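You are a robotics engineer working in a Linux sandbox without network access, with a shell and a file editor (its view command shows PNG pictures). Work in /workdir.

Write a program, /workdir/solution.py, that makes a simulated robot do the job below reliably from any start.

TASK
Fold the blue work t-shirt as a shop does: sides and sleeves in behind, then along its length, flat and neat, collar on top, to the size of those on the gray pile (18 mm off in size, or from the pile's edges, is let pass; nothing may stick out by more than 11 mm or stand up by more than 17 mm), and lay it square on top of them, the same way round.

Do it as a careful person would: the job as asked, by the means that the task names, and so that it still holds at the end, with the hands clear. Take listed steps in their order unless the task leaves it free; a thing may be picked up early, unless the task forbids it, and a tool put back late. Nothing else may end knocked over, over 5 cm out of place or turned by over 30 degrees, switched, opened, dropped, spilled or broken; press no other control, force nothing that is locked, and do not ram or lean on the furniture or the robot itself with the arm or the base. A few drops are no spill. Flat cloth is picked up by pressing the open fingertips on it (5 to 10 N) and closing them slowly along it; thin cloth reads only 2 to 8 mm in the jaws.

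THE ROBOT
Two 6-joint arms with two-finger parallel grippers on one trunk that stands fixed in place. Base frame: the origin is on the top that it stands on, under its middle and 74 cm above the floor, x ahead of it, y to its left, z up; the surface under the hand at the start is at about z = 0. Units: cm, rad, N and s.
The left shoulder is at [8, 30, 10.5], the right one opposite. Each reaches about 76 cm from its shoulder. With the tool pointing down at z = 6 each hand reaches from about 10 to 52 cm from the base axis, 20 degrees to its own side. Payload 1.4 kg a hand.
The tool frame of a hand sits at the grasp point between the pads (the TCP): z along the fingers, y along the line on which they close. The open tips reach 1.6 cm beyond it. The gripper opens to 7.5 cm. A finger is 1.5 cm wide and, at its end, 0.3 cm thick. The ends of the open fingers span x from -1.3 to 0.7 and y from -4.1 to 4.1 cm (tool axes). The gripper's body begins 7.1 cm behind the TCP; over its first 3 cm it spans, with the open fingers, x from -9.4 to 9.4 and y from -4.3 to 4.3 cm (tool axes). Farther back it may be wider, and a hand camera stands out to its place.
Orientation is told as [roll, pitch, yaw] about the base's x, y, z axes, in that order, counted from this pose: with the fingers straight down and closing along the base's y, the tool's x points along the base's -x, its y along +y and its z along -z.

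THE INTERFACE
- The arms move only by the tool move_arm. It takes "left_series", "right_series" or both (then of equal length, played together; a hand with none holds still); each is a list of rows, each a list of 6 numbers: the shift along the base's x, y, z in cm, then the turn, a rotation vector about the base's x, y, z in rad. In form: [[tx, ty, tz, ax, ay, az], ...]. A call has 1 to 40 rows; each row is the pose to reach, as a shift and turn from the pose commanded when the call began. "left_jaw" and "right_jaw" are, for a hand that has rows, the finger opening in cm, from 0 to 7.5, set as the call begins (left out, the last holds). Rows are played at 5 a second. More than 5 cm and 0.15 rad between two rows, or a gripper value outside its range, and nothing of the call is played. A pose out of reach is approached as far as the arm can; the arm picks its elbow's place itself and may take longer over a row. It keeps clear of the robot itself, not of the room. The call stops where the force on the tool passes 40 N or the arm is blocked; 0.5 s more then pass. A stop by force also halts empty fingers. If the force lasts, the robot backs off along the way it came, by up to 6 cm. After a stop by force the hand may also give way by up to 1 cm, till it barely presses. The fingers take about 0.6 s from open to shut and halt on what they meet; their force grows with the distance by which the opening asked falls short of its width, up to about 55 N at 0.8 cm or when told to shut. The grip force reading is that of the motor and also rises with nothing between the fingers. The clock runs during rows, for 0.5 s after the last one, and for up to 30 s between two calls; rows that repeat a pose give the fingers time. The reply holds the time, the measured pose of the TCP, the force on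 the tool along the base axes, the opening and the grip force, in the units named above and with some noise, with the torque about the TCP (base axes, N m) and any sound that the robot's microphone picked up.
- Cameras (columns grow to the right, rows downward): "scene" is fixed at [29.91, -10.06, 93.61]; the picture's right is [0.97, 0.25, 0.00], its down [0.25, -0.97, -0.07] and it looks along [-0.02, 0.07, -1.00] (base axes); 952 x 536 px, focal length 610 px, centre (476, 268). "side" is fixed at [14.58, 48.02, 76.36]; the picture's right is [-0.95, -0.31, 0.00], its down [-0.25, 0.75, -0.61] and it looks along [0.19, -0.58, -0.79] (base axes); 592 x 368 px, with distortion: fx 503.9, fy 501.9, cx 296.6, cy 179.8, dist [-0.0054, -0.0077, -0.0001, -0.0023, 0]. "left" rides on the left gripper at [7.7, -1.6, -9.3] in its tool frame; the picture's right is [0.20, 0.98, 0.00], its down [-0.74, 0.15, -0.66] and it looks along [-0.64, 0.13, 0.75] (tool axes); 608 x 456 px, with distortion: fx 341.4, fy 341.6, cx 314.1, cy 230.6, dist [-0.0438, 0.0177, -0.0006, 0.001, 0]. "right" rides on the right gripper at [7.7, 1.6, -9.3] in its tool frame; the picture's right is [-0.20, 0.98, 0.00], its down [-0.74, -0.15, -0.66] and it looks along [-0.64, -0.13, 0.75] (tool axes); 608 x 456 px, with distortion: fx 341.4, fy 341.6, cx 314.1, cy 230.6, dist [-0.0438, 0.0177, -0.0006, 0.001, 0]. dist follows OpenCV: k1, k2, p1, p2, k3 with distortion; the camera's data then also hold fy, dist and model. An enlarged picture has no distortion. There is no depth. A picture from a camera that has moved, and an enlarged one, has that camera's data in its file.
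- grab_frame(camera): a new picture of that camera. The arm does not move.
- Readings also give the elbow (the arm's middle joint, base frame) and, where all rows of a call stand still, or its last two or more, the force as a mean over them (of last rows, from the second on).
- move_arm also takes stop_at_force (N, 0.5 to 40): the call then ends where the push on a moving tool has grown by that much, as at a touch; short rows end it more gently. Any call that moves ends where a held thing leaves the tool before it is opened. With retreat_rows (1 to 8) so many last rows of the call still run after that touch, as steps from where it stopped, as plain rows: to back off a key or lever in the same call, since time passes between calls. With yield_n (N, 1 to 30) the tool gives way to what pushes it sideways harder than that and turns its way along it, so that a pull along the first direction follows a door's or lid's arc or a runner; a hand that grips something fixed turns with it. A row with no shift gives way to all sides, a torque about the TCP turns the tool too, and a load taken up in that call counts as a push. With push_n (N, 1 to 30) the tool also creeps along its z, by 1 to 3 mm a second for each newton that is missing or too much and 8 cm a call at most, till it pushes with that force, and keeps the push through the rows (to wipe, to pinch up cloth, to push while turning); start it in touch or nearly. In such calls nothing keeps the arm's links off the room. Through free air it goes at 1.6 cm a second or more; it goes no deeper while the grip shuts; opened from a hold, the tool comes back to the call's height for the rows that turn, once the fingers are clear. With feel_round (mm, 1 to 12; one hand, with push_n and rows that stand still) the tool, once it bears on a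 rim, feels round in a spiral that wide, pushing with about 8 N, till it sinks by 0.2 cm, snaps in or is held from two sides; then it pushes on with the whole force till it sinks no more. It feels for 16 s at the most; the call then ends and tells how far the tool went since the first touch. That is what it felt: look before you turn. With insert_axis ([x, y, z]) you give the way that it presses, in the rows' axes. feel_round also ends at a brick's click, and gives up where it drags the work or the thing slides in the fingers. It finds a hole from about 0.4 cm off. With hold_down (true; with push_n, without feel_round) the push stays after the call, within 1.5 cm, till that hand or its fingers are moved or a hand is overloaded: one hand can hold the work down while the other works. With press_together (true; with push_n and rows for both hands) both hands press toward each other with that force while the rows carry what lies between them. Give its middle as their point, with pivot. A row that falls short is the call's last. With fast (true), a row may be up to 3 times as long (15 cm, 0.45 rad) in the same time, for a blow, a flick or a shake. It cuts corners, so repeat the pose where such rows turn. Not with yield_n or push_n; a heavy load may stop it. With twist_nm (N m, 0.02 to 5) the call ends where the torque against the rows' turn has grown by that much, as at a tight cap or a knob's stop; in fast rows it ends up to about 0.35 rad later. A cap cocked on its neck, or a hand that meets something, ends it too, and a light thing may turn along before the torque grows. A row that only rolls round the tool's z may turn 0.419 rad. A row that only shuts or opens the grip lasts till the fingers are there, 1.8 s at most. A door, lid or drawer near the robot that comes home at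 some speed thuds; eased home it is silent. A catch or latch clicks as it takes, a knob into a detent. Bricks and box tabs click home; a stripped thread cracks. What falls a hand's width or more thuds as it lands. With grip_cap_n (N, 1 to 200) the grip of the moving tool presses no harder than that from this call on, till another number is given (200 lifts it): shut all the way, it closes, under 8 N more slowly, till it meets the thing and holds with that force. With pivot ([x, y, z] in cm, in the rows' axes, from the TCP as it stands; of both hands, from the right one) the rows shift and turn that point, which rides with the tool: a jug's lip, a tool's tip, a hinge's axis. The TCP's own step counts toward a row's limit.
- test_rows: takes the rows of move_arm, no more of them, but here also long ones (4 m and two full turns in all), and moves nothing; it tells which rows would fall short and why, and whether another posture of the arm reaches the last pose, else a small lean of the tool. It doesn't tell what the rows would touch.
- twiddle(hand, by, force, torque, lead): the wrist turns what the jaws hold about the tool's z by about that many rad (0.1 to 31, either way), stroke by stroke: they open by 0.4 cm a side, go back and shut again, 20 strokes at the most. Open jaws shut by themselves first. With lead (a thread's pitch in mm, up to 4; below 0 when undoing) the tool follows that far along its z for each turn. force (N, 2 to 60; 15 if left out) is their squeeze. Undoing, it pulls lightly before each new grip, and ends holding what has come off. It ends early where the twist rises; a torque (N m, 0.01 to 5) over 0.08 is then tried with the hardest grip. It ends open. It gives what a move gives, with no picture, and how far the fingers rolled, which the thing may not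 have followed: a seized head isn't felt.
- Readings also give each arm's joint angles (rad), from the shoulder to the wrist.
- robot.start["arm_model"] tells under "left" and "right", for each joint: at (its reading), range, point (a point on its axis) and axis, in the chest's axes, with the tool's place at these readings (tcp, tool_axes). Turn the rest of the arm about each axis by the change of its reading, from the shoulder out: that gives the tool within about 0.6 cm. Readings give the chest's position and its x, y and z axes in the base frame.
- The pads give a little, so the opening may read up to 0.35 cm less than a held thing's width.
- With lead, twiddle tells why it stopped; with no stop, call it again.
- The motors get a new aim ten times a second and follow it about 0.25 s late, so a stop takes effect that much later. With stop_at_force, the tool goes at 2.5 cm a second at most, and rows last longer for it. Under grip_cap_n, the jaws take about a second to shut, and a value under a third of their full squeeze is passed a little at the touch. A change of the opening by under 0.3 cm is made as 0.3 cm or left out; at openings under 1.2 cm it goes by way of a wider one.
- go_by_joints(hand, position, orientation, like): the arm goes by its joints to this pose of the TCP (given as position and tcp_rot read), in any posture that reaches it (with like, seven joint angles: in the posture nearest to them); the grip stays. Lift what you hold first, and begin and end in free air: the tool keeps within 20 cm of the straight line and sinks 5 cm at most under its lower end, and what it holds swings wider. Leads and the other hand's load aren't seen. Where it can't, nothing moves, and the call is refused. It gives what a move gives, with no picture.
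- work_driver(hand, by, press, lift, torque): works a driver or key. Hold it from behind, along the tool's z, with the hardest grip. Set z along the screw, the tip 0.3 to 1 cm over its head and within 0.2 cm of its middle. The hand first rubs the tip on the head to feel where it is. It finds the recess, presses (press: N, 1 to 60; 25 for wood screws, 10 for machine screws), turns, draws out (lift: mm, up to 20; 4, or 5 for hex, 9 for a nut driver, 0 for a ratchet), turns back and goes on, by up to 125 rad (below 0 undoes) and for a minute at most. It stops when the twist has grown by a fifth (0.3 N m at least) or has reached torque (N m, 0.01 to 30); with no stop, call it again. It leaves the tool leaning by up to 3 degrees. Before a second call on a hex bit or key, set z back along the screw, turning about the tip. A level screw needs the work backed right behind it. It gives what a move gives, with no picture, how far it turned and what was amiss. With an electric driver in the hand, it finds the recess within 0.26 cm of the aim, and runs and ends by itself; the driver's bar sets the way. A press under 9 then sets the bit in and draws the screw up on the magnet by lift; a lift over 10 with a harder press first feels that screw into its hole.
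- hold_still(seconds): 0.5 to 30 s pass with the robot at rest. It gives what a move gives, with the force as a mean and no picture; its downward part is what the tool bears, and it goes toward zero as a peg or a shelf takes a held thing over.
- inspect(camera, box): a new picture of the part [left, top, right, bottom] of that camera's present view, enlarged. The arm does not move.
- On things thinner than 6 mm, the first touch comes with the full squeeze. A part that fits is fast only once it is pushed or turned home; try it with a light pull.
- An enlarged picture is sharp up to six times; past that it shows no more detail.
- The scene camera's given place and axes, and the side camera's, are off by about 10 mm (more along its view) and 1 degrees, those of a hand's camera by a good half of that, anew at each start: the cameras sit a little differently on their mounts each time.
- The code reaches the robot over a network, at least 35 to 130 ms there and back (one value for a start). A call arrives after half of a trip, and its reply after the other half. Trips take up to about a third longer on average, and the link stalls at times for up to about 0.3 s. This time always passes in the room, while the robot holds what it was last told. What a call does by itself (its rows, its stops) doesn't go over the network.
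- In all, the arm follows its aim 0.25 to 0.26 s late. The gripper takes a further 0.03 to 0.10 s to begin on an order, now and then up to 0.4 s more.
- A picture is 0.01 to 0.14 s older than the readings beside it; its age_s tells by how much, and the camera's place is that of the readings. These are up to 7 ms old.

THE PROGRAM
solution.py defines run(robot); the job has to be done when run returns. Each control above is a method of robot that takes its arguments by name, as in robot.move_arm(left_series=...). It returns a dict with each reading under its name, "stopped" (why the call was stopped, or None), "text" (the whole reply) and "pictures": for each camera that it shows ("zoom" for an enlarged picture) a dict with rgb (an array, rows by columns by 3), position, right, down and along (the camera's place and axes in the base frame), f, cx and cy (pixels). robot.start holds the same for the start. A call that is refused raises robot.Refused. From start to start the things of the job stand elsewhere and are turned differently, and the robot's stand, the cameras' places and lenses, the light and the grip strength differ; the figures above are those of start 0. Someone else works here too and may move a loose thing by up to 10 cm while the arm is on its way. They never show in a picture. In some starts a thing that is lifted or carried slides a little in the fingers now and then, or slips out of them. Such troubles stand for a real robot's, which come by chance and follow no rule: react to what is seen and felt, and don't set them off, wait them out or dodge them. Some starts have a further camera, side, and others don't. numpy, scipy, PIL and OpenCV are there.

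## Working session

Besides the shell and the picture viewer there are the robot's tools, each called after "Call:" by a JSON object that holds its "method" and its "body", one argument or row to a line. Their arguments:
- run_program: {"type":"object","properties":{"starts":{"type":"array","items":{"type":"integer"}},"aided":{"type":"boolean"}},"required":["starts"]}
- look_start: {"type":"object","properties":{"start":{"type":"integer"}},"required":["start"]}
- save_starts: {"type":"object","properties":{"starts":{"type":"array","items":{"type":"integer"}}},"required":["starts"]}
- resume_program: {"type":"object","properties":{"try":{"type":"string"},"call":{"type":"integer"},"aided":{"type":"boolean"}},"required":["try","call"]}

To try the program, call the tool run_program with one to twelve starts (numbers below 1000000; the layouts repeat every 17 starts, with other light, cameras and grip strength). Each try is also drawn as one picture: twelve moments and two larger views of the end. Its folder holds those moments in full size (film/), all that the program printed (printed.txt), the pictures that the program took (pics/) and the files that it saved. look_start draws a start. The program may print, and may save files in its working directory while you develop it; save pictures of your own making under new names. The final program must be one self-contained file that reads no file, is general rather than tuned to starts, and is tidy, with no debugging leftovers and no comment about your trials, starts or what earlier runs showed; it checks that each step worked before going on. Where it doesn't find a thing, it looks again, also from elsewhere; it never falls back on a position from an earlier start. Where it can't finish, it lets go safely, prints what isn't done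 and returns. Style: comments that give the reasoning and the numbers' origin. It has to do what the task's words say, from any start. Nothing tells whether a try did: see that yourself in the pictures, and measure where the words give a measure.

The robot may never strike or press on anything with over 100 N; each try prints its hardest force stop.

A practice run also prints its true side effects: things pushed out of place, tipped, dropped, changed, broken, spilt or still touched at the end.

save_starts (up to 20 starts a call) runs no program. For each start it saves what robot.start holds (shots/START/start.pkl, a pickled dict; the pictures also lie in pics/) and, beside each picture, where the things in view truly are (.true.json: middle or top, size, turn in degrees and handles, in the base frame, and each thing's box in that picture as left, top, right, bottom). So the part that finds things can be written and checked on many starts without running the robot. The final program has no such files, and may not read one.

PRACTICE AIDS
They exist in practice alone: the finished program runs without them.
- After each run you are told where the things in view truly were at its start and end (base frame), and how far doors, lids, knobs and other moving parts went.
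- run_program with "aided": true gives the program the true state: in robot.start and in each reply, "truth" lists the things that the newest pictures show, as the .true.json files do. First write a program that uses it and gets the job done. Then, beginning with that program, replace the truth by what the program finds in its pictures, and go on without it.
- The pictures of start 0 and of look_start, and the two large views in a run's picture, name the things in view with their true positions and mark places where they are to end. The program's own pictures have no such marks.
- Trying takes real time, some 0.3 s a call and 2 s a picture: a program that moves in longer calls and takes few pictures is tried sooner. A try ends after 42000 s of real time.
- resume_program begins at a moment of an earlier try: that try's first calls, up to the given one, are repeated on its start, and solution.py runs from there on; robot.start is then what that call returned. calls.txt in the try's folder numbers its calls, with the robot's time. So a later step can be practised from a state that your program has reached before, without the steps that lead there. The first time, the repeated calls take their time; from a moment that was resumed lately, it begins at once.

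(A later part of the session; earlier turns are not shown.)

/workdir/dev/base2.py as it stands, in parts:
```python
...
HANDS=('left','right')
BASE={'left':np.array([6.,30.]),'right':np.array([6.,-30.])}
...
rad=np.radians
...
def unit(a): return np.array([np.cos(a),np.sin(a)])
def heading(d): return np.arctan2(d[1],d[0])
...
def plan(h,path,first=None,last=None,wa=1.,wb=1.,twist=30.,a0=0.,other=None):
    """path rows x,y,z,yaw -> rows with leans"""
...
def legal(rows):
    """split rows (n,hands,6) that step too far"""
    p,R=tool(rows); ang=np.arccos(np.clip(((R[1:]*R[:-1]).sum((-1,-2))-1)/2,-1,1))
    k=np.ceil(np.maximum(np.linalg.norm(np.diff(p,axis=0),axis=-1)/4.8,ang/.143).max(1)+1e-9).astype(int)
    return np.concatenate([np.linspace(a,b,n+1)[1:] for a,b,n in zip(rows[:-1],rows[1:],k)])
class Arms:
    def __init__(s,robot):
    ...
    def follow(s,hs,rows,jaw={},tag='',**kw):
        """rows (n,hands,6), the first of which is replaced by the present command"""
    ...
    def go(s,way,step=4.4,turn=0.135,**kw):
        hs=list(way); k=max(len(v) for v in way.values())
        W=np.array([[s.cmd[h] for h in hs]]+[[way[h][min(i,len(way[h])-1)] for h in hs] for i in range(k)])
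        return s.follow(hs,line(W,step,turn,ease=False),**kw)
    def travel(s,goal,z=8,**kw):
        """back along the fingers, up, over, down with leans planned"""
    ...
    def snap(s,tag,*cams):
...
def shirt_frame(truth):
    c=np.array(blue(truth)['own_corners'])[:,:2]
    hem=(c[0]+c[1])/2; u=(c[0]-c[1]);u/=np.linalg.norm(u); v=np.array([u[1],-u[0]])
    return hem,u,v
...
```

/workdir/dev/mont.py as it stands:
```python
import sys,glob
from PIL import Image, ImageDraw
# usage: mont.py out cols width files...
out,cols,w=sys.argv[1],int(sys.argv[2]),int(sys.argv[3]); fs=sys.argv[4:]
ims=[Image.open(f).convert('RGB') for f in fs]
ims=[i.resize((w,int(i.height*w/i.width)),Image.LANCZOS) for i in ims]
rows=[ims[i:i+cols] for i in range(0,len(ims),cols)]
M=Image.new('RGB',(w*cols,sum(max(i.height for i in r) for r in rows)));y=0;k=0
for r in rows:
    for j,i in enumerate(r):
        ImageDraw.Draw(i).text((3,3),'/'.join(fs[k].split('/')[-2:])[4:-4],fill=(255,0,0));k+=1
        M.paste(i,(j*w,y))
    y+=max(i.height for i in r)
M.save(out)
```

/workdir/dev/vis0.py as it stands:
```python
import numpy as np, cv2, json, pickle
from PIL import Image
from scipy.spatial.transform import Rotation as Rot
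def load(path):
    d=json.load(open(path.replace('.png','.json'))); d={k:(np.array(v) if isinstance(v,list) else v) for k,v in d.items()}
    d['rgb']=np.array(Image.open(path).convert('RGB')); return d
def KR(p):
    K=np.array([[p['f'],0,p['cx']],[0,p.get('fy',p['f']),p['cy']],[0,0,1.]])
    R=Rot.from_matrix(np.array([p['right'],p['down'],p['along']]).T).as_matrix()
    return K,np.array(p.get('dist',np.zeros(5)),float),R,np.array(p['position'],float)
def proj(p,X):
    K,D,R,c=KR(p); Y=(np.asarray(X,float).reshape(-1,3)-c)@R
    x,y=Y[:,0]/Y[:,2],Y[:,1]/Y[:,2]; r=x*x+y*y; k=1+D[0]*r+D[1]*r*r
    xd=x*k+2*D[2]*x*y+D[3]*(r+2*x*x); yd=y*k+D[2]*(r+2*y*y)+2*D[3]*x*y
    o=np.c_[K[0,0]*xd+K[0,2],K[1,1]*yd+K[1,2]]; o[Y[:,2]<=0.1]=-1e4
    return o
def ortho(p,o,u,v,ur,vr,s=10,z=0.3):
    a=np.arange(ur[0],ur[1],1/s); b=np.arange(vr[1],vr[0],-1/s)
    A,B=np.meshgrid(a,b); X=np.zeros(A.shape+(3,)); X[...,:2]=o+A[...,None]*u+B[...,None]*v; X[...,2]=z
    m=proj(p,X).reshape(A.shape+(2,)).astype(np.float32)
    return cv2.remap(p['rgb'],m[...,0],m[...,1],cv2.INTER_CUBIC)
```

View /workdir/start0/pics/000_scene.png

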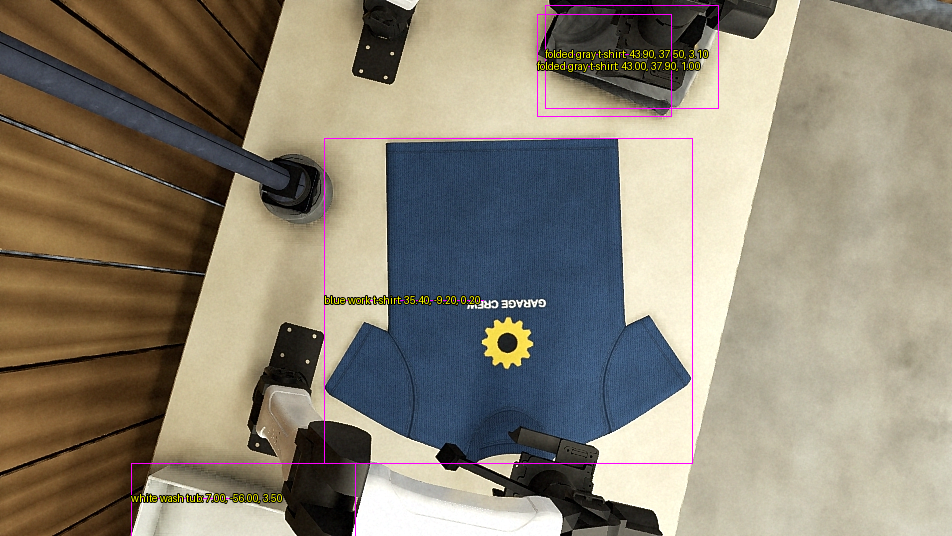

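```bash
cd /workdir; python3 dev/mont.py /tmp/m.png 4 480 runs/005_start7/{b9,c1,c2,c3,c4,c5,c9,d2,d3,d4,d5,e1}_side.jpg; which gcc g++ cc clang tcc; grep -h "TRUTH e1" runs/005_start7/log.txt; for n in 0 5 7 8 10; do python3 - <<E
import json
for t in ('b9','e1'):
  for c in ('side','scene'):
    try: d=json.load(open('/workdir/runs/005_start$n/%s_%s.json'%(t,c)))
    except: continue
    print($n,t,[(x['centre'],x['yaw']) for x in d['truth'] if 'gray' in x['name']]); break
E
done
```

```text
  TRUTH e1 103 {"centre": [41.3, 42.5, 5.0], "corners": [[55.1, 38.3, 5.2], [52.7, 54.1, 3.8], [33.0, 55.0, 1.3], [34.6, 27.1, 5.5]], "top_z": 8.0, "own_corners": [[36.0, 29.7, 2.6], [33.1, 48.8, 3.2], [35.3, 45.5, 5.7], [37.5, 27.4, 1.5]], "lies_open": 0.34, "neck": [28.1, 41.0, 1.6]}
0 b9 [([43.0, 37.9, 1.0], 78.0), ([43.9, 37.5, 3.1], 80.0)]
0 e1 [([44.6, 38.9, 1.0], 81.0)]
5 b9 [([41.1, 38.7, 3.1], 102.0), ([40.0, 37.4, 1.0], 99.0)]
5 e1 [([42.5, 41.2, 3.1], 113.0), ([41.3, 39.1, 1.0], 106.0)]
7 b9 [([43.2, 39.7, 1.0], 106.0), ([44.1, 41.0, 3.1], 109.0)]
7 e1 [([46.4, 43.1, 3.1], 98.0), ([44.3, 41.1, 1.0], 99.0)]
8 b9 [([44.6, 41.4, 3.1], 118.0), ([44.0, 40.6, 1.0], 116.0)]
8 e1 [([45.9, 45.3, 3.1], 129.0), ([45.3, 43.6, 1.0], 123.0)]
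10 b9 [([36.2, 38.5, 3.1], 68.0), ([35.1, 38.1, 1.0], 65.0)]
10 e1 [([36.9, 38.0, 3.1], 69.0), ([35.7, 37.8, 1.0], 66.0)]Traceback (most recent call last):
  File "/workdir/dev/mont.py", line 5, in <module>
    ims=[Image.open(f).convert('RGB') for f in fs]
         ~~~~~~~~~~^^^
    fp = builtins.open(filename, "rb")
FileNotFoundError: [Errno 2] No such file or directory: 'runs/005_start7/c1_side.jpg'
which: no gcc in (/usr/local/sbin:/usr/local/bin:/usr/sbin:/usr/bin:/sbin:/bin)
which: no g++ in (/usr/local/sbin:/usr/local/bin:/usr/sbin:/usr/bin:/sbin:/bin)
which: no cc in (/usr/local/sbin:/usr/local/bin:/usr/sbin:/usr/bin:/sbin:/bin)
which: no clang in (/usr/local/sbin:/usr/local/bin:/usr/sbin:/usr/bin:/sbin:/bin)
which: no tcc in (/usr/local/sbin:/usr/local/bin:/usr/sbin:/usr/bin:/sbin:/bin)
```

View /tmp/m.png

```text
The path /tmp/m.png does not exist. Please provide a valid path.
```

```bash
cd /workdir; ls runs/005_start7/*.jpg | xargs -n1 basename | tr '\n' ' '; python3 dev/mont.py /tmp/m.png 4 480 runs/005_start7/{b9,c2,c3,c4,c5,c9,d2,d3,d4,d5,d8,e1}_side.jpg
```

```text
a0_left.jpg a0_right.jpg a1_left.jpg a1_right.jpg a2_scene.jpg a2_side.jpg a3_scene.jpg a3_side.jpg a9_scene.jpg a9_side.jpg b0_left.jpg b0_right.jpg b1_left.jpg b1_right.jpg b2_scene.jpg b2_side.jpg b3_scene.jpg b3_side.jpg b9_scene.jpg b9_side.jpg c0_left.jpg c0_right.jpg c1_left.jpg c1_right.jpg c2_left.jpg c2_right.jpg c2_scene.jpg c2_side.jpg c3_left.jpg c3_right.jpg c3_scene.jpg c3_side.jpg c4_left.jpg c4_right.jpg c4_scene.jpg c4_side.jpg c5_left.jpg c5_right.jpg c5_scene.jpg c5_side.jpg c9_scene.jpg c9_side.jpg d0_left.jpg d1_left.jpg d2_left.jpg d2_scene.jpg d2_side.jpg d3_left.jpg d3_scene.jpg d3_side.jpg d4_left.jpg d4_scene.jpg d4_side.jpg d5_left.jpg d5_scene.jpg d5_side.jpg d8_left.jpg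 d8_right.jpg d8_scene.jpg d8_side.jpg e0_left.jpg e0_right.jpg e0_scene.jpg e0_side.jpg e1_right.jpg e1_scene.jpg e1_side.jpg 
```

View /tmp/m.png

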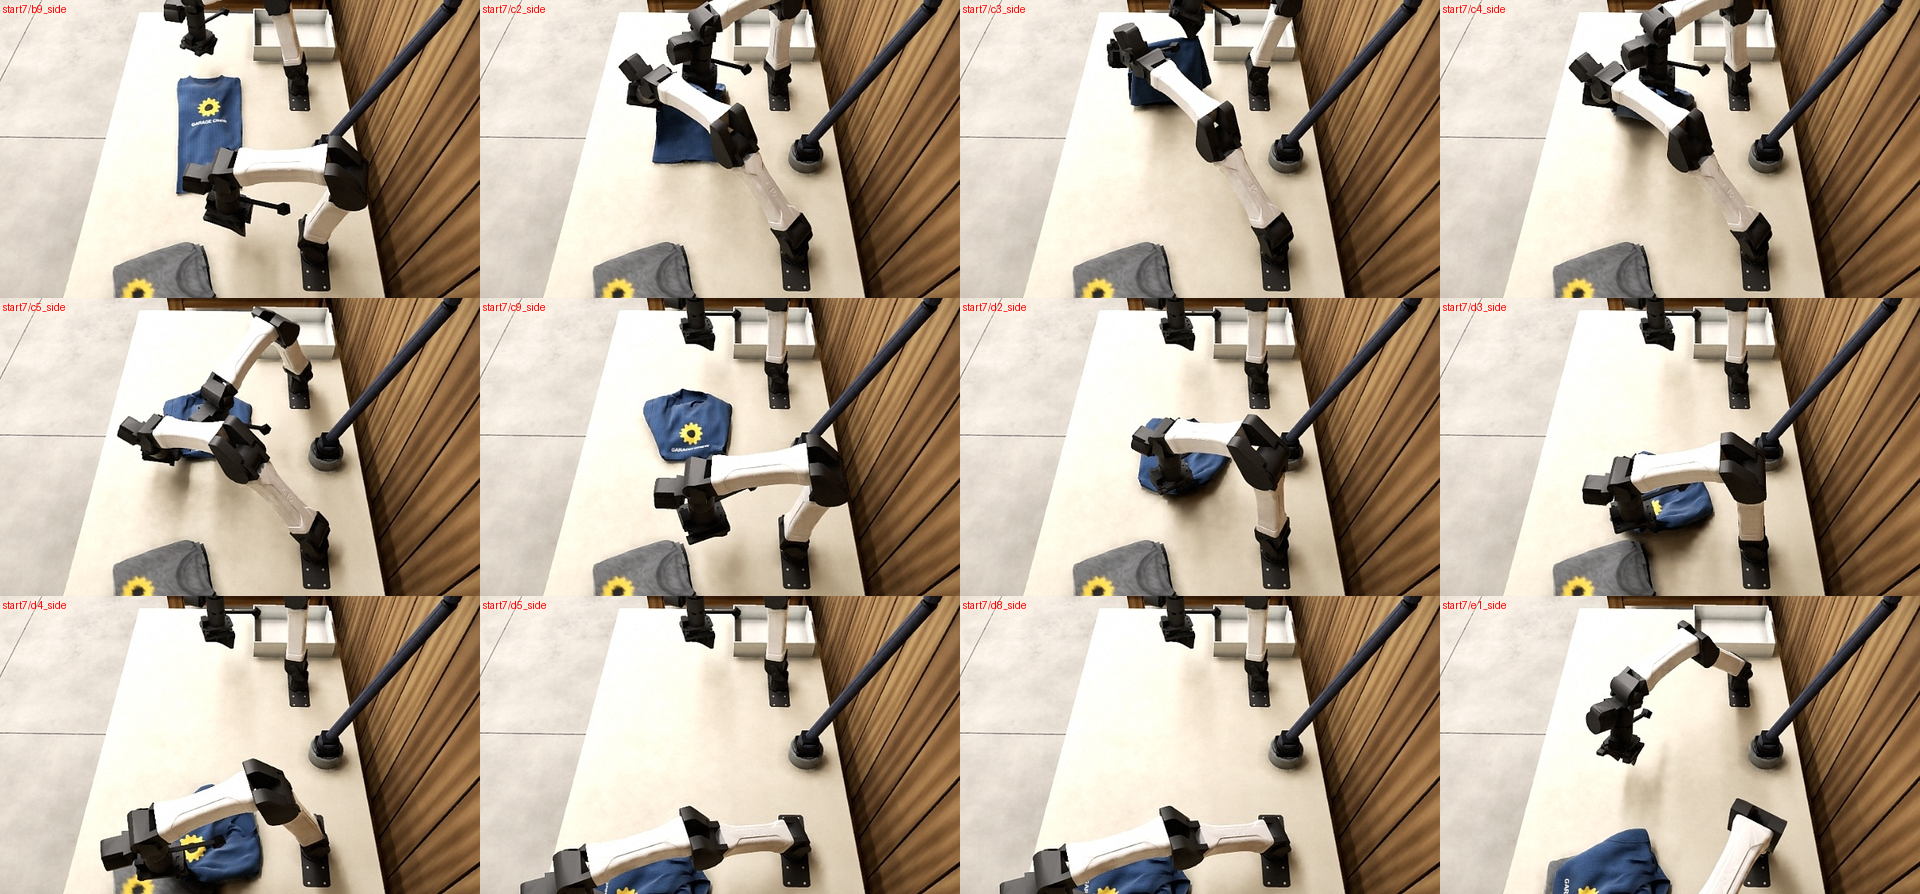

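```bash
cd /workdir; cat dev/pnp.py dev/e2.py; ls runs/003_start1 runs/003_start1/pics | head -60 | tr '\n' ' '; cat dev/pinchlog.py; timeout 60 python3 dev/pinchlog.py 004 | cut -c1-200 | head -50
```

```text
import sys; sys.path.insert(0,'/workdir/dev')
from vis0 import *; from base1 import *
from scipy.optimize import least_squares
from scipy.ndimage import map_coordinates
HALF=np.array([[18.23,0],[18.23,29.5],[22.1,27.9],[28.15,37.6],[27.45,38.6],[17.2,44.7],[12.1,46.7],[6.85,48.65],[5.8,49.8],[4.3,48.75],[2.2,48.3],[0,48.15]])
POLY=np.vstack([HALF,(HALF[:-1]*[-1,1])[::-1]])
def dense(P,st=.25):
    out=[]
    for a,b in zip(P,np.roll(P,-1,0)):
        n=int(np.linalg.norm(b-a)/st)+1; out+=list(a+(b-a)*np.arange(n)[:,None]/n)
    return np.array(out)
def edges(rgb):
    f=cv2.GaussianBlur(rgb.astype(np.float32),(0,0),1.0); b=(f[...,2]-f[...,0])/(f.sum(2)+30); g=f[...,0]
    m=cv2.morphologyEx((b>0.1).astype(np.uint8),cv2.MORPH_OPEN,np.ones((3,3))); out=[]
    for c in cv2.findContours(m,cv2.RETR_EXTERNAL,cv2.CHAIN_APPROX_NONE)[0]:
        if len(c)<60: continue
        c=c[:,0].astype(float); t=np.roll(c,-4,0)-np.roll(c,4,0); n=np.c_[-t[:,1],t[:,0]]; n/=np.linalg.norm(n,axis=1)[:,None]+1e-9
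        c,n=c[::3],n[::3]; k=np.arange(-5,8.1,.5); S=c[:,None]+n[:,None]*k[:,None]
        pr=map_coordinates(g,[S[...,1],S[...,0]],order=1,cval=-1); ok=(pr.min(1)>=0)&(pr[:,-1]>1.8*pr[:,0]+15)
        i=np.diff(pr,axis=1).argmax(1); out+=list((c+n*(k[i]+.25)[:,None])[ok])
    return np.array(out)
from scipy.spatial import cKDTree
def moved(p,x,piv):
    q=dict(p); r=Rot.from_rotvec(x[3:]); q['position']=piv+r.apply(p['position']-piv)+x[:3]
    for k in('right','down','along'): q[k]=r.apply(p[k])
    return q
def edge_res(q,M,E):
    m=proj(q,M); d,i=cKDTree(m).query(E); t=m[(i+1)%len(m)]-m[i-1]; t/=np.linalg.norm(t,axis=1)[:,None]+1e-9; r=E-m[i]
    return r[:,0]*t[:,1]-r[:,1]*t[:,0]
def tips(p,h,o):
    R=Rot.from_euler('xyz',o[h+'_tcp_rot']).as_matrix()@DOWN; w=o[h+'_gripper_width']
    T=np.array(o[h+'_position'])+np.array([[0,s*(w/2+.15),1.6] for s in(-1,1)])@R.T; e=proj(p,T)
    f=cv2.GaussianBlur(p['rgb'].astype(np.float32),(0,0),1.0); b=(f[...,2]-f[...,0])/(f.sum(2)+30)
    m=((f.max(2)<75)&(b<0.07)).astype(np.uint8); m=cv2.morphologyEx(m,cv2.MORPH_OPEN,np.ones((5,5)))
    n,L=cv2.connectedComponents(m); m=np.isin(L,[l for l in np.unique(L[-40:]) if l]); out=[]
    for x,y in e:
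        yy,xx=np.nonzero(m); k=(abs(xx-x)<55); yy,xx=yy[k],xx[k]; k=yy<yy.min()+3; out.append([xx[k].mean(),yy.min()])
    return np.array(out),e
if __name__=='__main__':
  for s in [1,2,6,9,14,15]:
    L=pickle.load(open(f'/workdir/runs/003_start{s}/log.pkl','rb')); hem,u,v=shirt_frame(L[0][1]['truth']); D=dense(POLY); M=np.c_[hem+D[:,:1]*u+D[:,1:]*v,np.full(len(D),.3)]
    for h in HANDS:
        for tag,o,pics in L:
            if h not in pics: continue
            p=pics[h]; E=edges(p['rgb'])
            if len(E)<60: continue
            R=Rot.from_euler('xyz',o[h+'_tcp_rot']).as_matrix()@DOWN; piv=np.array(o[h+'_position'])+1.6*R[:,2]
            x=np.zeros(6); sg=np.array([1,1,1,.06,.06,.06])
            for fs in(20,5,1.5): r=least_squares(lambda x:np.r_[edge_res(moved(p,x,piv),M,E),x/sg*3],x,loss='cauchy',f_scale=fs,x_scale=sg); x=r.x
            t,e=tips(p,h,o)
            print(s,h[0],tag[:4],len(E),'res',np.median(abs(r.fun)).round(1),'base',x[:3],np.degrees(x[3:]).round(1),'tool',R.T@x[:3],np.degrees(R.T@x[3:]).round(1),'tip',(t-e).ravel().round())
def run(robot):
    A=Arms(robot); log=[]
    def snap(tag,*c):
        pics=A.snap(*c); log.append((tag,{k:v for k,v in A.last.items() if k!='pictures'},pics))
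    hem,u,v=shirt_frame(robot.start['truth']); pc,pd,pa=pile_frame(robot.start['truth'])
    log.append(('start',{k:v for k,v in A.last.items() if k!='pictures'},robot.start['pictures']))
    yaw=np.arctan2(u[1],u[0])
    def go(tag,l,ly,r,ry_,**kw):
        A.go({'left':[(l,best('left',l,ly))],'right':[(r,best('right',r,ry_))]},step=4.8,turn=.145,tag=tag,**kw)
    go('park',P([20,58],14),rad(50),P([26,-58],16),rad(-30))
    snap('park','scene')
    go('view',P(pc-pd*6,16),pa,P(hem+v*44,12),yaw+rad(50))
    snap('view','left','right')
    yr=yaw+np.pi/2 if hem[1]>0 else yaw+rad(50)
    go('far',P(hem+u*10.75+v*2,7),yaw-np.pi/2,P(hem+u*10.75+v*45,7),yr,jaw={h:4.0 for h in HANDS})
    snap('far','left','right')
    go('near',P(hem-u*10.75+v*2,4.5),yaw-np.pi/2,P(hem-u*10.75+v*45,4.5),yr-rad(10))
    snap('near','left','right','scene')
    pickle.dump(log,open('log.pkl','wb'))
runs/003_start1: calls.txt film film.png log.pkl pics printed.txt solution.py  runs/003_start1/pics: 000_left.json 000_left.png 000_right.json 000_right.png 000_scene.json 000_scene.png 000_side.json 000_side.png 002_scene.json 002_scene.png 004_left.json 004_left.png 005_right.json 005_right.png 008_left.json 008_left.png 009_right.json 009_right.png 011_left.json 011_left.png 012_right.json 012_right.png 013_scene.json 013_scene.png import re,glob,sys,numpy as np
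for d in sorted(glob.glob(f'/workdir/runs/{sys.argv[1]}_start*')):
    tag=None; R={}
    for l in open(d+'/log.txt'):
        m=re.match(r'\[\d+\] (.*?) t=([\d.]+)',l)
        if m: tag=m[1]; t=float(m[2]); continue
        m=re.match(r'\s+(left|right) ',l)
        if m:
            g=[np.array(x.replace(',',' ').split(),float) for x in re.findall(r'\[(.*?)\]',l)]; w,gf=map(float,re.search(r'w ([-\d.]+) g ([-\d.]+)',l).groups())
            R[tag,m[1]]=dict(p=g[0],o=g[1],e=g[2],eo=g[3],F=g[4],w=w,g=gf,t=t)
    for (tag,h),c in R.items():
        if tag.endswith(' close'):
            k=tag[:-6]; p=R[k+' press',h]; n=R.get((k+' leg0',h),c)
            print(f"{d.split('start')[1]:>3} {k} {h[0]} open {p['w']:.1f} b {p['o'][2]:3.0f} z {p['p'][2]:5.2f}>{c['p'][2]:5.2f} defl {p['e'][2]:.2f} F {p['F'][2]:4.1f}>{c['F'][2]:4.1f} da {p['eo'][1]:4.1f}>{c['eo'][1]:4.1f} dt {c['t']-p['t']:.1f} w {c['w']:.2f}>{n['w']:.2f} g {c['g']:4.1f}",'MISS' if n['w']<.12 else '')
  0 a l open 4.0 b   0 z  0.13> 0.14 defl 1.18 F  6.8> 5.8 da  0.4> 0.7 dt 5.9 w 0.37>0.37 g 14.2 
  0 a r open 4.0 b  -0 z  0.27> 0.24 defl 1.32 F  6.4> 4.4 da -0.9>-1.8 dt 5.9 w 0.32>0.32 g 25.4 
  0 b l open 4.0 b   0 z  0.29> 0.29 defl 1.34 F 12.3> 9.4 da -0.2>-0.1 dt 5.9 w 0.46>0.44 g 17.1 
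  0 b r open 4.0 b  -1 z  0.24> 0.24 defl 1.29 F  7.4> 9.0 da -1.4>-2.8 dt 5.9 w 0.32>0.32 g 24.4 
  0 c l open 4.4 b   2 z  6.79> 6.74 defl 7.69 F -0.7>-0.9 da  1.2> 0.3 dt 1.5 w 0.00>0.00 g 42.2 MISS
  0 c r open 4.5 b   5 z  6.56> 6.39 defl 7.46 F  3.1> 1.2 da -0.7> 0.1 dt 1.5 w 0.00>0.00 g 42.5 MISS
  0 d l open 7.0 b  22 z  7.73> 7.57 defl 8.73 F -0.4> 0.6 da -1.2> 0.1 dt 1.4 w 0.00>0.00 g 38.8 MISS
  1 a l open 4.0 b   0 z  0.08> 0.04 defl 1.13 F  8.6> 6.0 da  0.1> 0.4 dt 5.9 w 0.39>0.39 g 18.7 
  1 a r open 4.0 b  -0 z  0.05> 0.03 defl 1.10 F  5.7> 4.3 da -0.6>-0.9 dt 5.9 w 0.39>0.36 g 15.5 
  1 b l open 4.0 b   0 z  0.28> 0.23 defl 1.33 F 14.6>11.7 da -0.3>-0.8 dt 5.8 w 0.44>0.44 g 17.0 
  1 b r open 4.0 b  -0 z  0.04> 0.00 defl 1.09 F 10.6> 8.1 da -0.7>-0.9 dt 5.8 w 0.36>0.34 g 13.4 
  1 c l open 4.4 b   5 z  1.05> 0.90 defl 1.95 F  0.7> 2.5 da  4.1> 0.6 dt 2.1 w 0.00>0.00 g 44.0 MISS
  1 c r open 4.5 b   6 z  1.23> 0.94 defl 2.13 F -1.3> 0.0 da -3.6>-0.0 dt 2.1 w 0.00>0.00 g 43.7 MISS
  1 d l open 7.0 b  20 z  7.46> 7.35 defl 8.46 F  1.2> 1.1 da -0.6>-0.9 dt 1.4 w 0.00>0.00 g 44.4 MISS
 11 a l open 2.9 b   0 z  0.32> 0.27 defl 1.37 F  9.5> 6.8 da  0.5> 1.3 dt 2.0 w 0.28>0.28 g 53.1 
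 11 a r open 2.9 b  -0 z -0.03>-0.04 defl 1.02 F  4.4> 3.8 da -0.6>-1.0 dt 2.0 w 0.28>0.28 g 52.9 
 11 b l open 3.0 b   0 z  0.42> 0.43 defl 1.47 F 11.4>12.8 da  0.2> 0.4 dt 5.7 w 0.37>0.37 g 14.5 
 11 b r open 3.0 b  -0 z -0.07>-0.15 defl 0.98 F  9.0> 6.5 da -0.9>-1.2 dt 5.7 w 0.40>0.40 g 14.1 
 11 c l open 4.5 b   6 z  6.75> 6.73 defl 7.65 F -2.2>-1.7 da  0.5> 0.2 dt 1.6 w 0.00>0.00 g 37.4 MISS
 11 c r open 4.6 b   4 z  6.09> 6.10 defl 6.99 F  2.0> 1.4 da  0.2> 0.2 dt 1.6 w 0.00>0.00 g 40.4 MISS
 11 d l open 7.5 b  22 z  8.06> 8.11 defl 9.06 F -0.9>-0.7 da -0.5>-0.4 dt 1.3 w 0.00>0.00 g 39.2 MISS
 12 a l open 4.0 b   0 z -0.01> 0.02 defl 1.04 F  6.7> 4.5 da  0.4> 1.2 dt 5.7 w 0.36>0.36 g 13.0 
 12 a r open 4.0 b  -0 z -0.01>-0.17 defl 1.04 F  5.5> 3.3 da -0.8>-0.7 dt 5.7 w 0.00>0.00 g 38.5 MISS
 12 b l open 4.0 b   0 z  0.03> 0.03 defl 1.08 F  9.2> 7.5 da  0.2> 0.4 dt 1.1 w 0.31>0.31 g 50.9 
 12 b r open 4.1 b   0 z -0.03>-0.13 defl 1.02 F  7.8> 5.6 da -0.4>-0.7 dt 1.1 w 0.29>0.29 g 51.0 
 12 c l open 5.5 b   3 z  6.37> 6.27 defl 7.27 F  2.4> 2.0 da  0.6> 0.2 dt 1.3 w 0.00>0.00 g 36.3 MISS
 12 c r open 5.5 b  10 z  6.99> 6.83 defl 7.89 F -0.8>-1.2 da -0.7>-0.2 dt 1.3 w 0.00>0.00 g 36.8 MISS
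 12 d l open 7.5 b  28 z  0.49> 0.55 defl 1.49 F  7.2> 4.7 da -2.2>-3.2 dt 2.0 w 0.44>0.42 g 38.7 
 13 a l open 5.0 b   0 z  0.06> 0.09 defl 1.11 F  6.5> 4.8 da  0.5> 1.0 dt 6.0 w 0.36>0.36 g 12.6 
 13 a r open 5.0 b  -0 z  0.21> 0.18 defl 1.26 F  6.6> 3.9 da -0.6>-1.8 dt 6.0 w 0.33>0.33 g 17.6 
 13 b l open 5.0 b   1 z  0.11> 0.08 defl 1.16 F 11.4> 8.6 da  0.1> 0.4 dt 5.9 w 0.39>0.36 g 19.2 
 13 b r open 5.0 b  -0 z  0.08> 0.11 defl 1.13 F 10.6> 7.9 da -1.3>-2.8 dt 5.9 w 0.33>0.33 g 52.9 
 13 c l open 5.5 b   8 z  0.87> 0.75 defl 1.77 F  4.5> 7.6 da  4.0> 0.0 dt 6.0 w 0.72>0.69 g 16.0 
 13 c r open 5.5 b  13 z  0.80> 0.76 defl 1.70 F  8.5> 5.2 da -3.1>-1.2 dt 6.0 w 0.57>0.57 g  8.8 
 13 d l open 7.0 b  28 z  0.24> 0.35 defl 1.24 F  6.9> 5.1 da -1.4>-2.4 dt 2.3 w 0.42>0.42 g 53.4 
 16 a l open 4.0 b  -0 z  0.20> 0.20 defl 1.25 F  7.7> 5.6 da  0.3> 0.8 dt 5.7 w 0.38>0.38 g 17.2 
 16 a r open 4.0 b  -0 z  0.27> 0.16 defl 1.32 F  5.1> 4.5 da -1.0>-1.5 dt 5.7 w 0.35>0.32 g 19.1 
 16 b l open 4.0 b   0 z  0.32> 0.34 defl 1.37 F 13.6> 9.5 da  0.3> 0.5 dt 2.1 w 0.28>0.28 g 55.8 
 16 b r open 4.0 b  -0 z  0.17> 0.14 defl 1.22 F 10.8> 8.0 da -1.1>-2.6 dt 2.1 w 0.32>0.28 g 55.9 
 16 d l open 6.0 b  26 z  0.83> 0.69 defl 1.83 F  9.9> 4.9 da -0.9>-1.3 dt 5.6 w 0.35>0.35 g 12.9 
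 19 a l open 4.0 b   0 z  0.05> 0.04 defl 1.10 F  5.0> 4.0 da  0.5> 1.3 dt 5.9 w 0.42>0.42 g 17.7 
 19 a r open 4.0 b  -0 z -0.18>-0.30 defl 0.87 F  5.9> 2.7 da -0.7>-0.7 dt 5.9 w 0.21>0.19 g 57.8 
 19 b l open 4.0 b   0 z  0.06> 0.06 defl 1.11 F  9.5> 8.9 da  0.2> 0.7 dt 5.9 w 0.40>0.38 g 18.4 
 19 b r open 4.0 b  -0 z -0.18>-0.28 defl 0.87 F  6.8> 4.6 da -0.4>-0.6 dt 5.9 w 0.29>0.27 g 57.6 
 19 c l open 5.5 b   6 z  6.70> 6.48 defl 7.60 F  0.2> 1.2 da  0.0> 0.0 dt 1.6 w 0.00>0.00 g 39.6 MISS
 19 c r open 5.5 b  10 z  7.07> 6.68 defl 7.97 F  0.2>-1.2 da -0.4>-0.2 dt 1.6 w 0.00>0.00 g 38.7 MISS
 19 d l open 7.0 b  27 z  0.58> 0.71 defl 1.58 F 13.2> 8.5 da -3.8>-2.3 dt 5.8 w 0.44>0.42 g 15.4 
  2 a l open 4.0 b  -0 z  0.04> 0.05 defl 1.09 F  3.2> 3.3 da  0.9> 1.2 dt 5.8 w 0.39>0.39 g 17.3 
  2 a r open 4.0 b   0 z -0.18>-0.27 defl 0.87 F  5.7> 2.9 da -0.4>-0.6 dt 5.8 w 0.35>0.35 g 18.7 
  2 b l open 4.0 b   0 z  0.07> 0.08 defl 1.12 F  8.5> 7.2 da  0.2> 0.6 dt 5.7 w 0.43>0.39 g 14.7 
```

```bash
cd /workdir; cat dev/mk.py; python3 - <<'E'
s=open('dev/base2.py').read()
s=s.replace("""    return np.concatenate([np.linspace(a,b,n+1)[1:] for a,b,n in zip(rows[:-1],rows[1:],k)])
""","""    out=np.concatenate([np.linspace(a,b,n+1)[1:] for a,b,n in zip(rows[:-1],rows[1:],k)])
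    return out if k.max()==1 else legal(np.concatenate([rows[:1],out]))
""")
open('dev/base2.py','w').write(s)
E
cat > dev/e5.py <<'E'
def run(robot):
    A=Arms(robot); bear={'left':rad(72),'right':rad(-30)}; out=[]
    A.travel({'left':[20,58,14,rad(50),0,0],'right':[34,-50,14,rad(-30),0,0]},z=14)
    for r,roll in [(31,-90),(45,-90),(45,0),(31,0),(31,90),(45,90)]:
        for a in (-9,9):
            S={h:np.r_[BASE[h]+r*unit(bear[h]),2.5,bear[h]+rad(roll),rad(a),0] for h in HANDS}
            A.go({h:[np.r_[A.cmd[h][:2],3,A.cmd[h][3:]],S[h]] for h in HANDS},jaw={h:7.5 for h in HANDS},tag='above')
            for h in HANDS: S[h][2]=.3-8*r/225
            A.go({h:[S[h]] for h in HANDS},step=1.7,tag='press')
            rec=[{k:v for k,v in A.last.items() if k.startswith(HANDS)}]
            for h in HANDS: S[h][2]-=.6
            A.follow(list(HANDS),np.linspace([A.cmd[h] for h in HANDS],[S[h] for h in HANDS],6),jaw={h:0.0 for h in HANDS},tag='close')
            rec.append({k:v for k,v in A.last.items() if k.startswith(HANDS)}); out.append((r,roll,a,rec))
    pickle.dump(out,open('cal.pkl','wb'))
    A.travel({'left':[20,58,14,rad(50),0,0],'right':[26,-58,16,rad(-30),0,0]},z=16); A.snap('park','scene')
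    hem,u,v=shirt_frame(A.truth); y=heading(u)
    for k,(l,r) in enumerate([((0,6,14,-60),(0,38,14,60)),((8,6,10,-90),(8,40,10,90)),((8,6,10,-20),(8,40,10,20))]):
        A.travel({h:np.r_[hem+p[0]*u+p[1]*v,p[2],y+rad(p[3]),0,0] for h,p in zip(HANDS,(l,r))},z=10,jaw={h:4 for h in HANDS}); A.snap(f'v{k}','left','right','scene')
E
cat > /tmp/mk.py <<'E'
import sys; sys.path.insert(0,'/workdir/dev'); from mk import mk
mk(['base2.py','e5.py'],{})
E
python3 /tmp/mk.py; timeout 100 python3 dev/fake.py 0 2 12
```

```text
import sys,pickle,json,os
def mk(files,var):
    V={}
    for s,d in var.items():
        k=round(float(json.load(open(f'/workdir/shots/{s}/pics/000_scene.json'))['position'][0]),1); assert k not in V; V[k]=d
    open('/workdir/solution.py','w').write(''.join(open('/workdir/dev/'+f).read() for f in files)+f'VAR={V!r}\n')
    print(list(var))
[]
0 t 83 cpu 0.8 
    !!  L 0.04@10:3 R -0.02@10:3 gap 50.4@0 n 11 
    !! above L -0.07@4:3 R -0.07@4:3 gap 56.1@0 n 5 
    !! press L -0.01@0:3 R -0.01@0:3 gap 77.3@1 n 3 
    !! above L -0.04@0:3 R -0.04@0:3 gap 69.4@3 n 4 
    !! above L -0.03@10:3 R -0.03@10:3 gap 69.4@0 n 13 
    !! above L -0.07@3:3 R -0.07@3:3 gap 68.4@0 n 4 
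    !! press L -0.01@0:3 R -0.01@0:3 gap 76.1@1 n 3 
    !!  L 0.04@27:3 R -0.11@27:3 gap 63.1@25 n 28 
    !!  L -0.38@32:3 R -3.20@32:0 gap 7.9@32 n 33 
    !!  L -0.32@0:3 R -3.29@15:0 gap 6.7@4 n 16 
    !!  L -0.74@29:0 R -3.33@29:0 gap 8.8@5 n 30
2 t 83 cpu 0.7 
    !!  L 0.04@10:3 R -0.02@10:3 gap 50.7@0 n 11 
    !! above L -0.07@4:3 R -0.07@4:3 gap 56.1@0 n 5 
    !! press L -0.01@0:3 R -0.01@0:3 gap 77.3@1 n 3 
    !! above L -0.04@0:3 R -0.04@0:3 gap 69.4@3 n 4 
    !! above L -0.03@10:3 R -0.03@10:3 gap 69.4@0 n 13 
    !! above L -0.07@3:3 R -0.07@3:3 gap 68.4@0 n 4 
    !! press L -0.01@0:3 R -0.01@0:3 gap 76.1@1 n 3 
    !!  L 0.04@27:3 R -0.11@27:3 gap 63.1@25 n 28 
    !!  L -0.38@32:3 R -3.20@32:0 gap 7.9@32 n 33 
    !!  L -0.32@0:3 R -3.29@15:0 gap 6.7@4 n 16 
    !!  L -0.74@29:0 R -3.33@29:0 gap 8.8@5 n 30
12 t 83 cpu 0.8 
    !!  L 0.04@10:3 R -0.02@10:3 gap 51.1@0 n 11 
    !! above L -0.07@4:3 R -0.07@4:3 gap 56.1@0 n 5 
    !! press L -0.01@0:3 R -0.01@0:3 gap 77.3@1 n 3 
    !! above L -0.04@0:3 R -0.04@0:3 gap 69.4@3 n 4 
    !! above L -0.03@10:3 R -0.03@10:3 gap 69.4@0 n 13 
    !! above L -0.07@3:3 R -0.07@3:3 gap 68.4@0 n 4 
    !! press L -0.01@0:3 R -0.01@0:3 gap 76.1@1 n 3 
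    !!  L 0.04@27:3 R -0.11@27:3 gap 63.1@25 n 28 
    !!  L -0.38@32:3 R -3.20@32:0 gap 7.9@32 n 33 
    !!  L -0.32@0:3 R -3.29@15:0 gap 6.7@4 n 16 
    !!  L -0.74@29:0 R -3.33@29:0 gap 8.8@5 n 30
```

```bash
cd /workdir; sed -i 's/(45,/(42,/g; s/\[34,-50,14/[34,-50,10/; s/,z=14)$/,z=11)/' dev/e5.py
python3 - <<'E'
s=open('/workdir/dev/e5.py').read()
s=s.replace("    hem,u,v=shirt_frame(A.truth); y=heading(u)\n","").replace("out=[]\n","out=[]; hem,u,v=shirt_frame(A.truth); y=heading(u)\n")
s=s.replace("np.r_[hem+p[0]*u+p[1]*v,p[2],y+rad(p[3]),0,0]","plan(h,[np.r_[hem+p[0]*u+p[1]*v,p[2],y+rad(p[3])]])[0]")
open('/workdir/dev/e5.py','w').write(s)
E
python3 /tmp/mk.py; timeout 100 python3 dev/fake.py 0 2 12 4 19 1 16 5
```

```text
[]
0 t 75 cpu 0.6 
    !!  L 0.04@27:3 R -0.11@27:3 gap 63.1@25 n 28
2 t 75 cpu 0.5 
    !!  L 0.04@27:3 R -0.11@27:3 gap 63.1@25 n 28
12 t 75 cpu 0.4 
    !!  L 0.04@27:3 R -0.11@27:3 gap 63.1@25 n 28
4 t 75 cpu 0.5 
    !!  L 0.04@27:3 R -0.11@27:3 gap 63.1@25 n 28
19 t 75 cpu 0.5 
    !!  L 0.04@27:3 R -0.11@27:3 gap 63.1@25 n 28
1 t 75 cpu 0.5 
    !!  L 0.04@27:3 R -0.11@27:3 gap 63.1@25 n 28
16 t 75 cpu 0.5 
    !!  L 0.04@27:3 R -0.11@27:3 gap 63.1@25 n 28
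5 t 75 cpu 0.6 
    !!  L 0.04@27:3 R -0.11@27:3 gap 63.1@25 n 28 
    !!  L 0.05@0:3 R -0.02@0:3 gap 9.8@21 n 22
```

```bash
cd /workdir; sed -i 's/\[26,-58,16,rad(-30),0,0\]},z=16/[28,-56,12,rad(-30),0,0]},z=12/' dev/e5.py; python3 /tmp/mk.py
```

```text
[]
```

Call:
{"method": "run_program", "body": {
  "starts": [0,1,2,4,5,12,16,19],
  "aided": true
}}

```text
start 0: the program ran to its end; ended at 78 s after 51 calls; force stops 4, the hardest at 46 N; side effects: none; picture: runs/006_start0/film.png
truly, at the start (base frame, cm): blue work t-shirt middle [35.4, -9.2, 0.2], its own corners (two of the hem, then the upper outer ends) [[45.9, 20.8, 0.2], [10.8, 10.8, 0.3], [12.5, -28.9, 0.3], [65.3, -13.8, 0.3]], the middle of its top edge [41.6, -30.7, 0.2], 100% lying open; folded gray t-shirt middle [43.9, 37.5, 3.1], turned 80.0 degrees; folded gray t-shirt middle [43.0, 37.9, 1.0], turned 78.0 degrees; white wash tub middle [7.0, -56.0, 3.5], turned 90.0 degrees
truly, at the end (base frame, cm): blue work t-shirt middle [35.4, -9.2, 0.2], its own corners (two of the hem, then the upper outer ends) [[45.9, 20.8, 0.2], [10.8, 10.8, 0.3], [12.5, -28.9, 0.3], [65.3, -13.8, 0.3]], the middle of its top edge [41.6, -30.7, 0.2], 100% lying open; folded gray t-shirt middle [43.9, 37.5, 3.1], turned 80.0 degrees; folded gray t-shirt middle [43.0, 37.9, 1.0], turned 78.0 degrees

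start 1: the program ran to its end; ended at 78 s after 51 calls; force stops 1, the hardest at 40 N; side effects: none; picture: runs/006_start1/film.png
truly, at the start (base frame, cm): blue work t-shirt middle [33.9, -8.8, 0.2], its own corners (two of the hem, then the upper outer ends) [[42.9, 21.7, 0.2], [8.3, 10.0, 0.3], [11.9, -29.5, 0.3], [63.9, -12.0, 0.3]], the middle of its top edge [41.0, -30.0, 0.2], 100% lying open; folded gray t-shirt middle [43.7, 41.5, 3.1], turned 109.0 degrees; folded gray t-shirt middle [42.8, 40.2, 1.0], turned 106.0 degrees; white wash tub middle [7.0, -56.0, 3.5], turned 90.0 degrees
truly, at the end (base frame, cm): blue work t-shirt middle [33.9, -8.8, 0.2], its own corners (two of the hem, then the upper outer ends) [[42.9, 21.7, 0.2], [8.3, 10.0, 0.3], [11.9, -29.5, 0.3], [63.9, -12.0, 0.3]], the middle of its top edge [41.0, -30.0, 0.2], 100% lying open; folded gray t-shirt middle [42.8, 40.2, 1.0], turned 106.0 degrees; folded gray t-shirt middle [43.7, 41.5, 3.1], turned 109.0 degrees

start 2: the program ran to its end; ended at 77 s after 51 calls; force stops 3, the hardest at 45 N; side effects: none; picture: runs/006_start2/film.png
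truly, at the start (base frame, cm): blue work t-shirt middle [38.2, -10.4, 0.2], its own corners (two of the hem, then the upper outer ends) [[52.4, 18.0, 0.2], [16.4, 12.6, 0.3], [13.0, -27.0, 0.3], [67.2, -18.9, 0.3]], the middle of its top edge [41.5, -32.5, 0.2], 100% lying open; folded gray t-shirt middle [48.3, 37.5, 3.1], turned 97.0 degrees; folded gray t-shirt middle [47.1, 36.5, 1.0], turned 94.0 degrees; white wash tub middle [7.0, -56.0, 3.5], turned 90.0 degrees
truly, at the end (base frame, cm): blue work t-shirt middle [38.2, -10.4, 0.2], its own corners (two of the hem, then the upper outer ends) [[52.4, 18.0, 0.2], [16.4, 12.6, 0.3], [13.0, -27.0, 0.3], [67.2, -18.9, 0.3]], the middle of its top edge [41.5, -32.5, 0.2], 100% lying open; folded gray t-shirt middle [47.1, 36.5, 1.0], turned 94.0 degrees; folded gray t-shirt middle [48.3, 37.5, 3.1], turned 97.0 degrees

start 4: the program ran to its end; ended at 76 s after 51 calls; force stops 3, the hardest at 44 N; side effects: none; picture: runs/006_start4/film.png
truly, at the start (base frame, cm): blue work t-shirt middle [36.7, -12.1, 0.2], its own corners (two of the hem, then the upper outer ends) [[48.0, 17.6, 0.2], [12.6, 8.6, 0.3], [13.3, -31.1, 0.3], [66.4, -17.6, 0.3]], the middle of its top edge [42.3, -33.8, 0.2], 100% lying open; folded gray t-shirt middle [45.8, 37.7, 3.1], turned 83.0 degrees; folded gray t-shirt middle [44.9, 38.1, 1.0], turned 80.0 degrees; white wash tub middle [7.0, -56.0, 3.5], turned 90.0 degrees
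truly, at the end (base frame, cm): blue work t-shirt middle [36.7, -12.1, 0.2], its own corners (two of the hem, then the upper outer ends) [[48.0, 17.6, 0.2], [12.6, 8.6, 0.3], [13.3, -31.1, 0.3], [66.4, -17.6, 0.3]], the middle of its top edge [42.3, -33.8, 0.2], 100% lying open; folded gray t-shirt middle [44.9, 38.1, 1.0], turned 80.0 degrees; folded gray t-shirt middle [45.8, 37.7, 3.1], turned 83.0 degrees

start 5: the program ran to its end; ended at 80 s after 52 calls; force stops 0; side effects: none; picture: runs/006_start5/film.png
truly, at the start (base frame, cm): blue work t-shirt middle [35.9, -9.4, 0.2], its own corners (two of the hem, then the upper outer ends) [[46.1, 20.7, 0.2], [11.1, 10.5, 0.3], [13.0, -29.2, 0.2], [65.7, -13.9, 0.3]], the middle of its top edge [42.1, -30.9, 0.2], 100% lying open; folded gray t-shirt middle [41.1, 38.7, 3.1], turned 102.0 degrees; folded gray t-shirt middle [40.0, 37.4, 1.0], turned 99.0 degrees; white wash tub middle [7.0, -56.0, 3.5], turned 90.0 degrees
truly, at the end (base frame, cm): blue work t-shirt middle [35.9, -9.4, 0.2], its own corners (two of the hem, then the upper outer ends) [[46.1, 20.7, 0.2], [11.1, 10.5, 0.3], [13.0, -29.2, 0.2], [65.7, -13.9, 0.3]], the middle of its top edge [42.1, -30.9, 0.2], 100% lying open; folded gray t-shirt middle [40.0, 37.4, 1.0], turned 99.0 degrees; folded gray t-shirt middle [41.1, 38.7, 3.1], turned 102.0 degrees

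start 12: the program ran to its end; ended at 74 s after 51 calls; force stops 3, the hardest at 41 N; side effects: none; picture: runs/006_start12/film.png
truly, at the start (base frame, cm): blue work t-shirt middle [39.0, -6.6, 0.2], its own corners (two of the hem, then the upper outer ends) [[53.0, 21.9, 0.2], [17.0, 16.2, 0.3], [13.9, -23.4, 0.3], [68.1, -14.9, 0.3]], the middle of its top edge [42.5, -28.7, 0.2], 100% lying open; folded gray t-shirt middle [41.9, 39.7, 3.1], turned 105.0 degrees; folded gray t-shirt middle [40.8, 38.4, 1.0], turned 102.0 degrees; white wash tub middle [7.0, -56.0, 3.5], turned 90.0 degrees
truly, at the end (base frame, cm): blue work t-shirt middle [39.0, -6.6, 0.2], its own corners (two of the hem, then the upper outer ends) [[53.0, 21.9, 0.2], [17.0, 16.2, 0.3], [13.9, -23.4, 0.3], [68.1, -14.9, 0.3]], the middle of its top edge [42.5, -28.7, 0.2], 100% lying open; folded gray t-shirt middle [40.8, 38.4, 1.0], turned 102.0 degrees; folded gray t-shirt middle [41.9, 39.7, 3.1], turned 105.0 degrees

start 16: the program ran to its end; ended at 77 s after 52 calls; force stops 2, the hardest at 48 N; side effects: none; picture: runs/006_start16/film.png
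truly, at the start (base frame, cm): blue work t-shirt middle [37.5, -7.6, 0.2], its own corners (two of the hem, then the upper outer ends) [[52.5, 20.3, 0.2], [16.3, 16.0, 0.3], [11.8, -23.4, 0.3], [66.3, -16.9, 0.3]], the middle of its top edge [40.2, -29.8, 0.2], 100% lying open; folded gray t-shirt middle [42.9, 43.2, 3.1], turned 116.0 degrees; folded gray t-shirt middle [42.2, 42.4, 1.0], turned 113.0 degrees; white wash tub middle [7.0, -56.0, 3.5], turned 90.0 degrees
truly, at the end (base frame, cm): blue work t-shirt middle [37.5, -7.6, 0.2], its own corners (two of the hem, then the upper outer ends) [[52.5, 20.3, 0.2], [16.3, 16.0, 0.3], [11.8, -23.4, 0.3], [66.3, -16.9, 0.3]], the middle of its top edge [40.2, -29.8, 0.2], 100% lying open; folded gray t-shirt middle [42.2, 42.4, 1.0], turned 113.0 degrees; folded gray t-shirt middle [42.9, 43.2, 3.1], turned 116.0 degrees

start 19: the program ran to its end; ended at 79 s after 51 calls; force stops 1, the hardest at 41 N; side effects: none; picture: runs/006_start19/film.png
truly, at the start (base frame, cm): blue work t-shirt middle [38.2, -10.4, 0.2], its own corners (two of the hem, then the upper outer ends) [[52.4, 18.0, 0.2], [16.4, 12.6, 0.3], [13.0, -27.0, 0.3], [67.2, -18.9, 0.3]], the middle of its top edge [41.5, -32.5, 0.2], 100% lying open; folded gray t-shirt middle [48.3, 37.5, 3.1], turned 97.0 degrees; folded gray t-shirt middle [47.1, 36.5, 1.0], turned 94.0 degrees; white wash tub middle [7.0, -56.0, 3.5], turned 90.0 degrees
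truly, at the end (base frame, cm): blue work t-shirt middle [38.2, -10.4, 0.2], its own corners (two of the hem, then the upper outer ends) [[52.4, 18.0, 0.2], [16.4, 12.6, 0.3], [13.0, -27.0, 0.3], [67.2, -18.9, 0.3]], the middle of its top edge [41.5, -32.5, 0.2], 100% lying open; folded gray t-shirt middle [47.1, 36.5, 1.0], turned 94.0 degrees; folded gray t-shirt middle [48.3, 37.5, 3.1], turned 97.0 degrees
```

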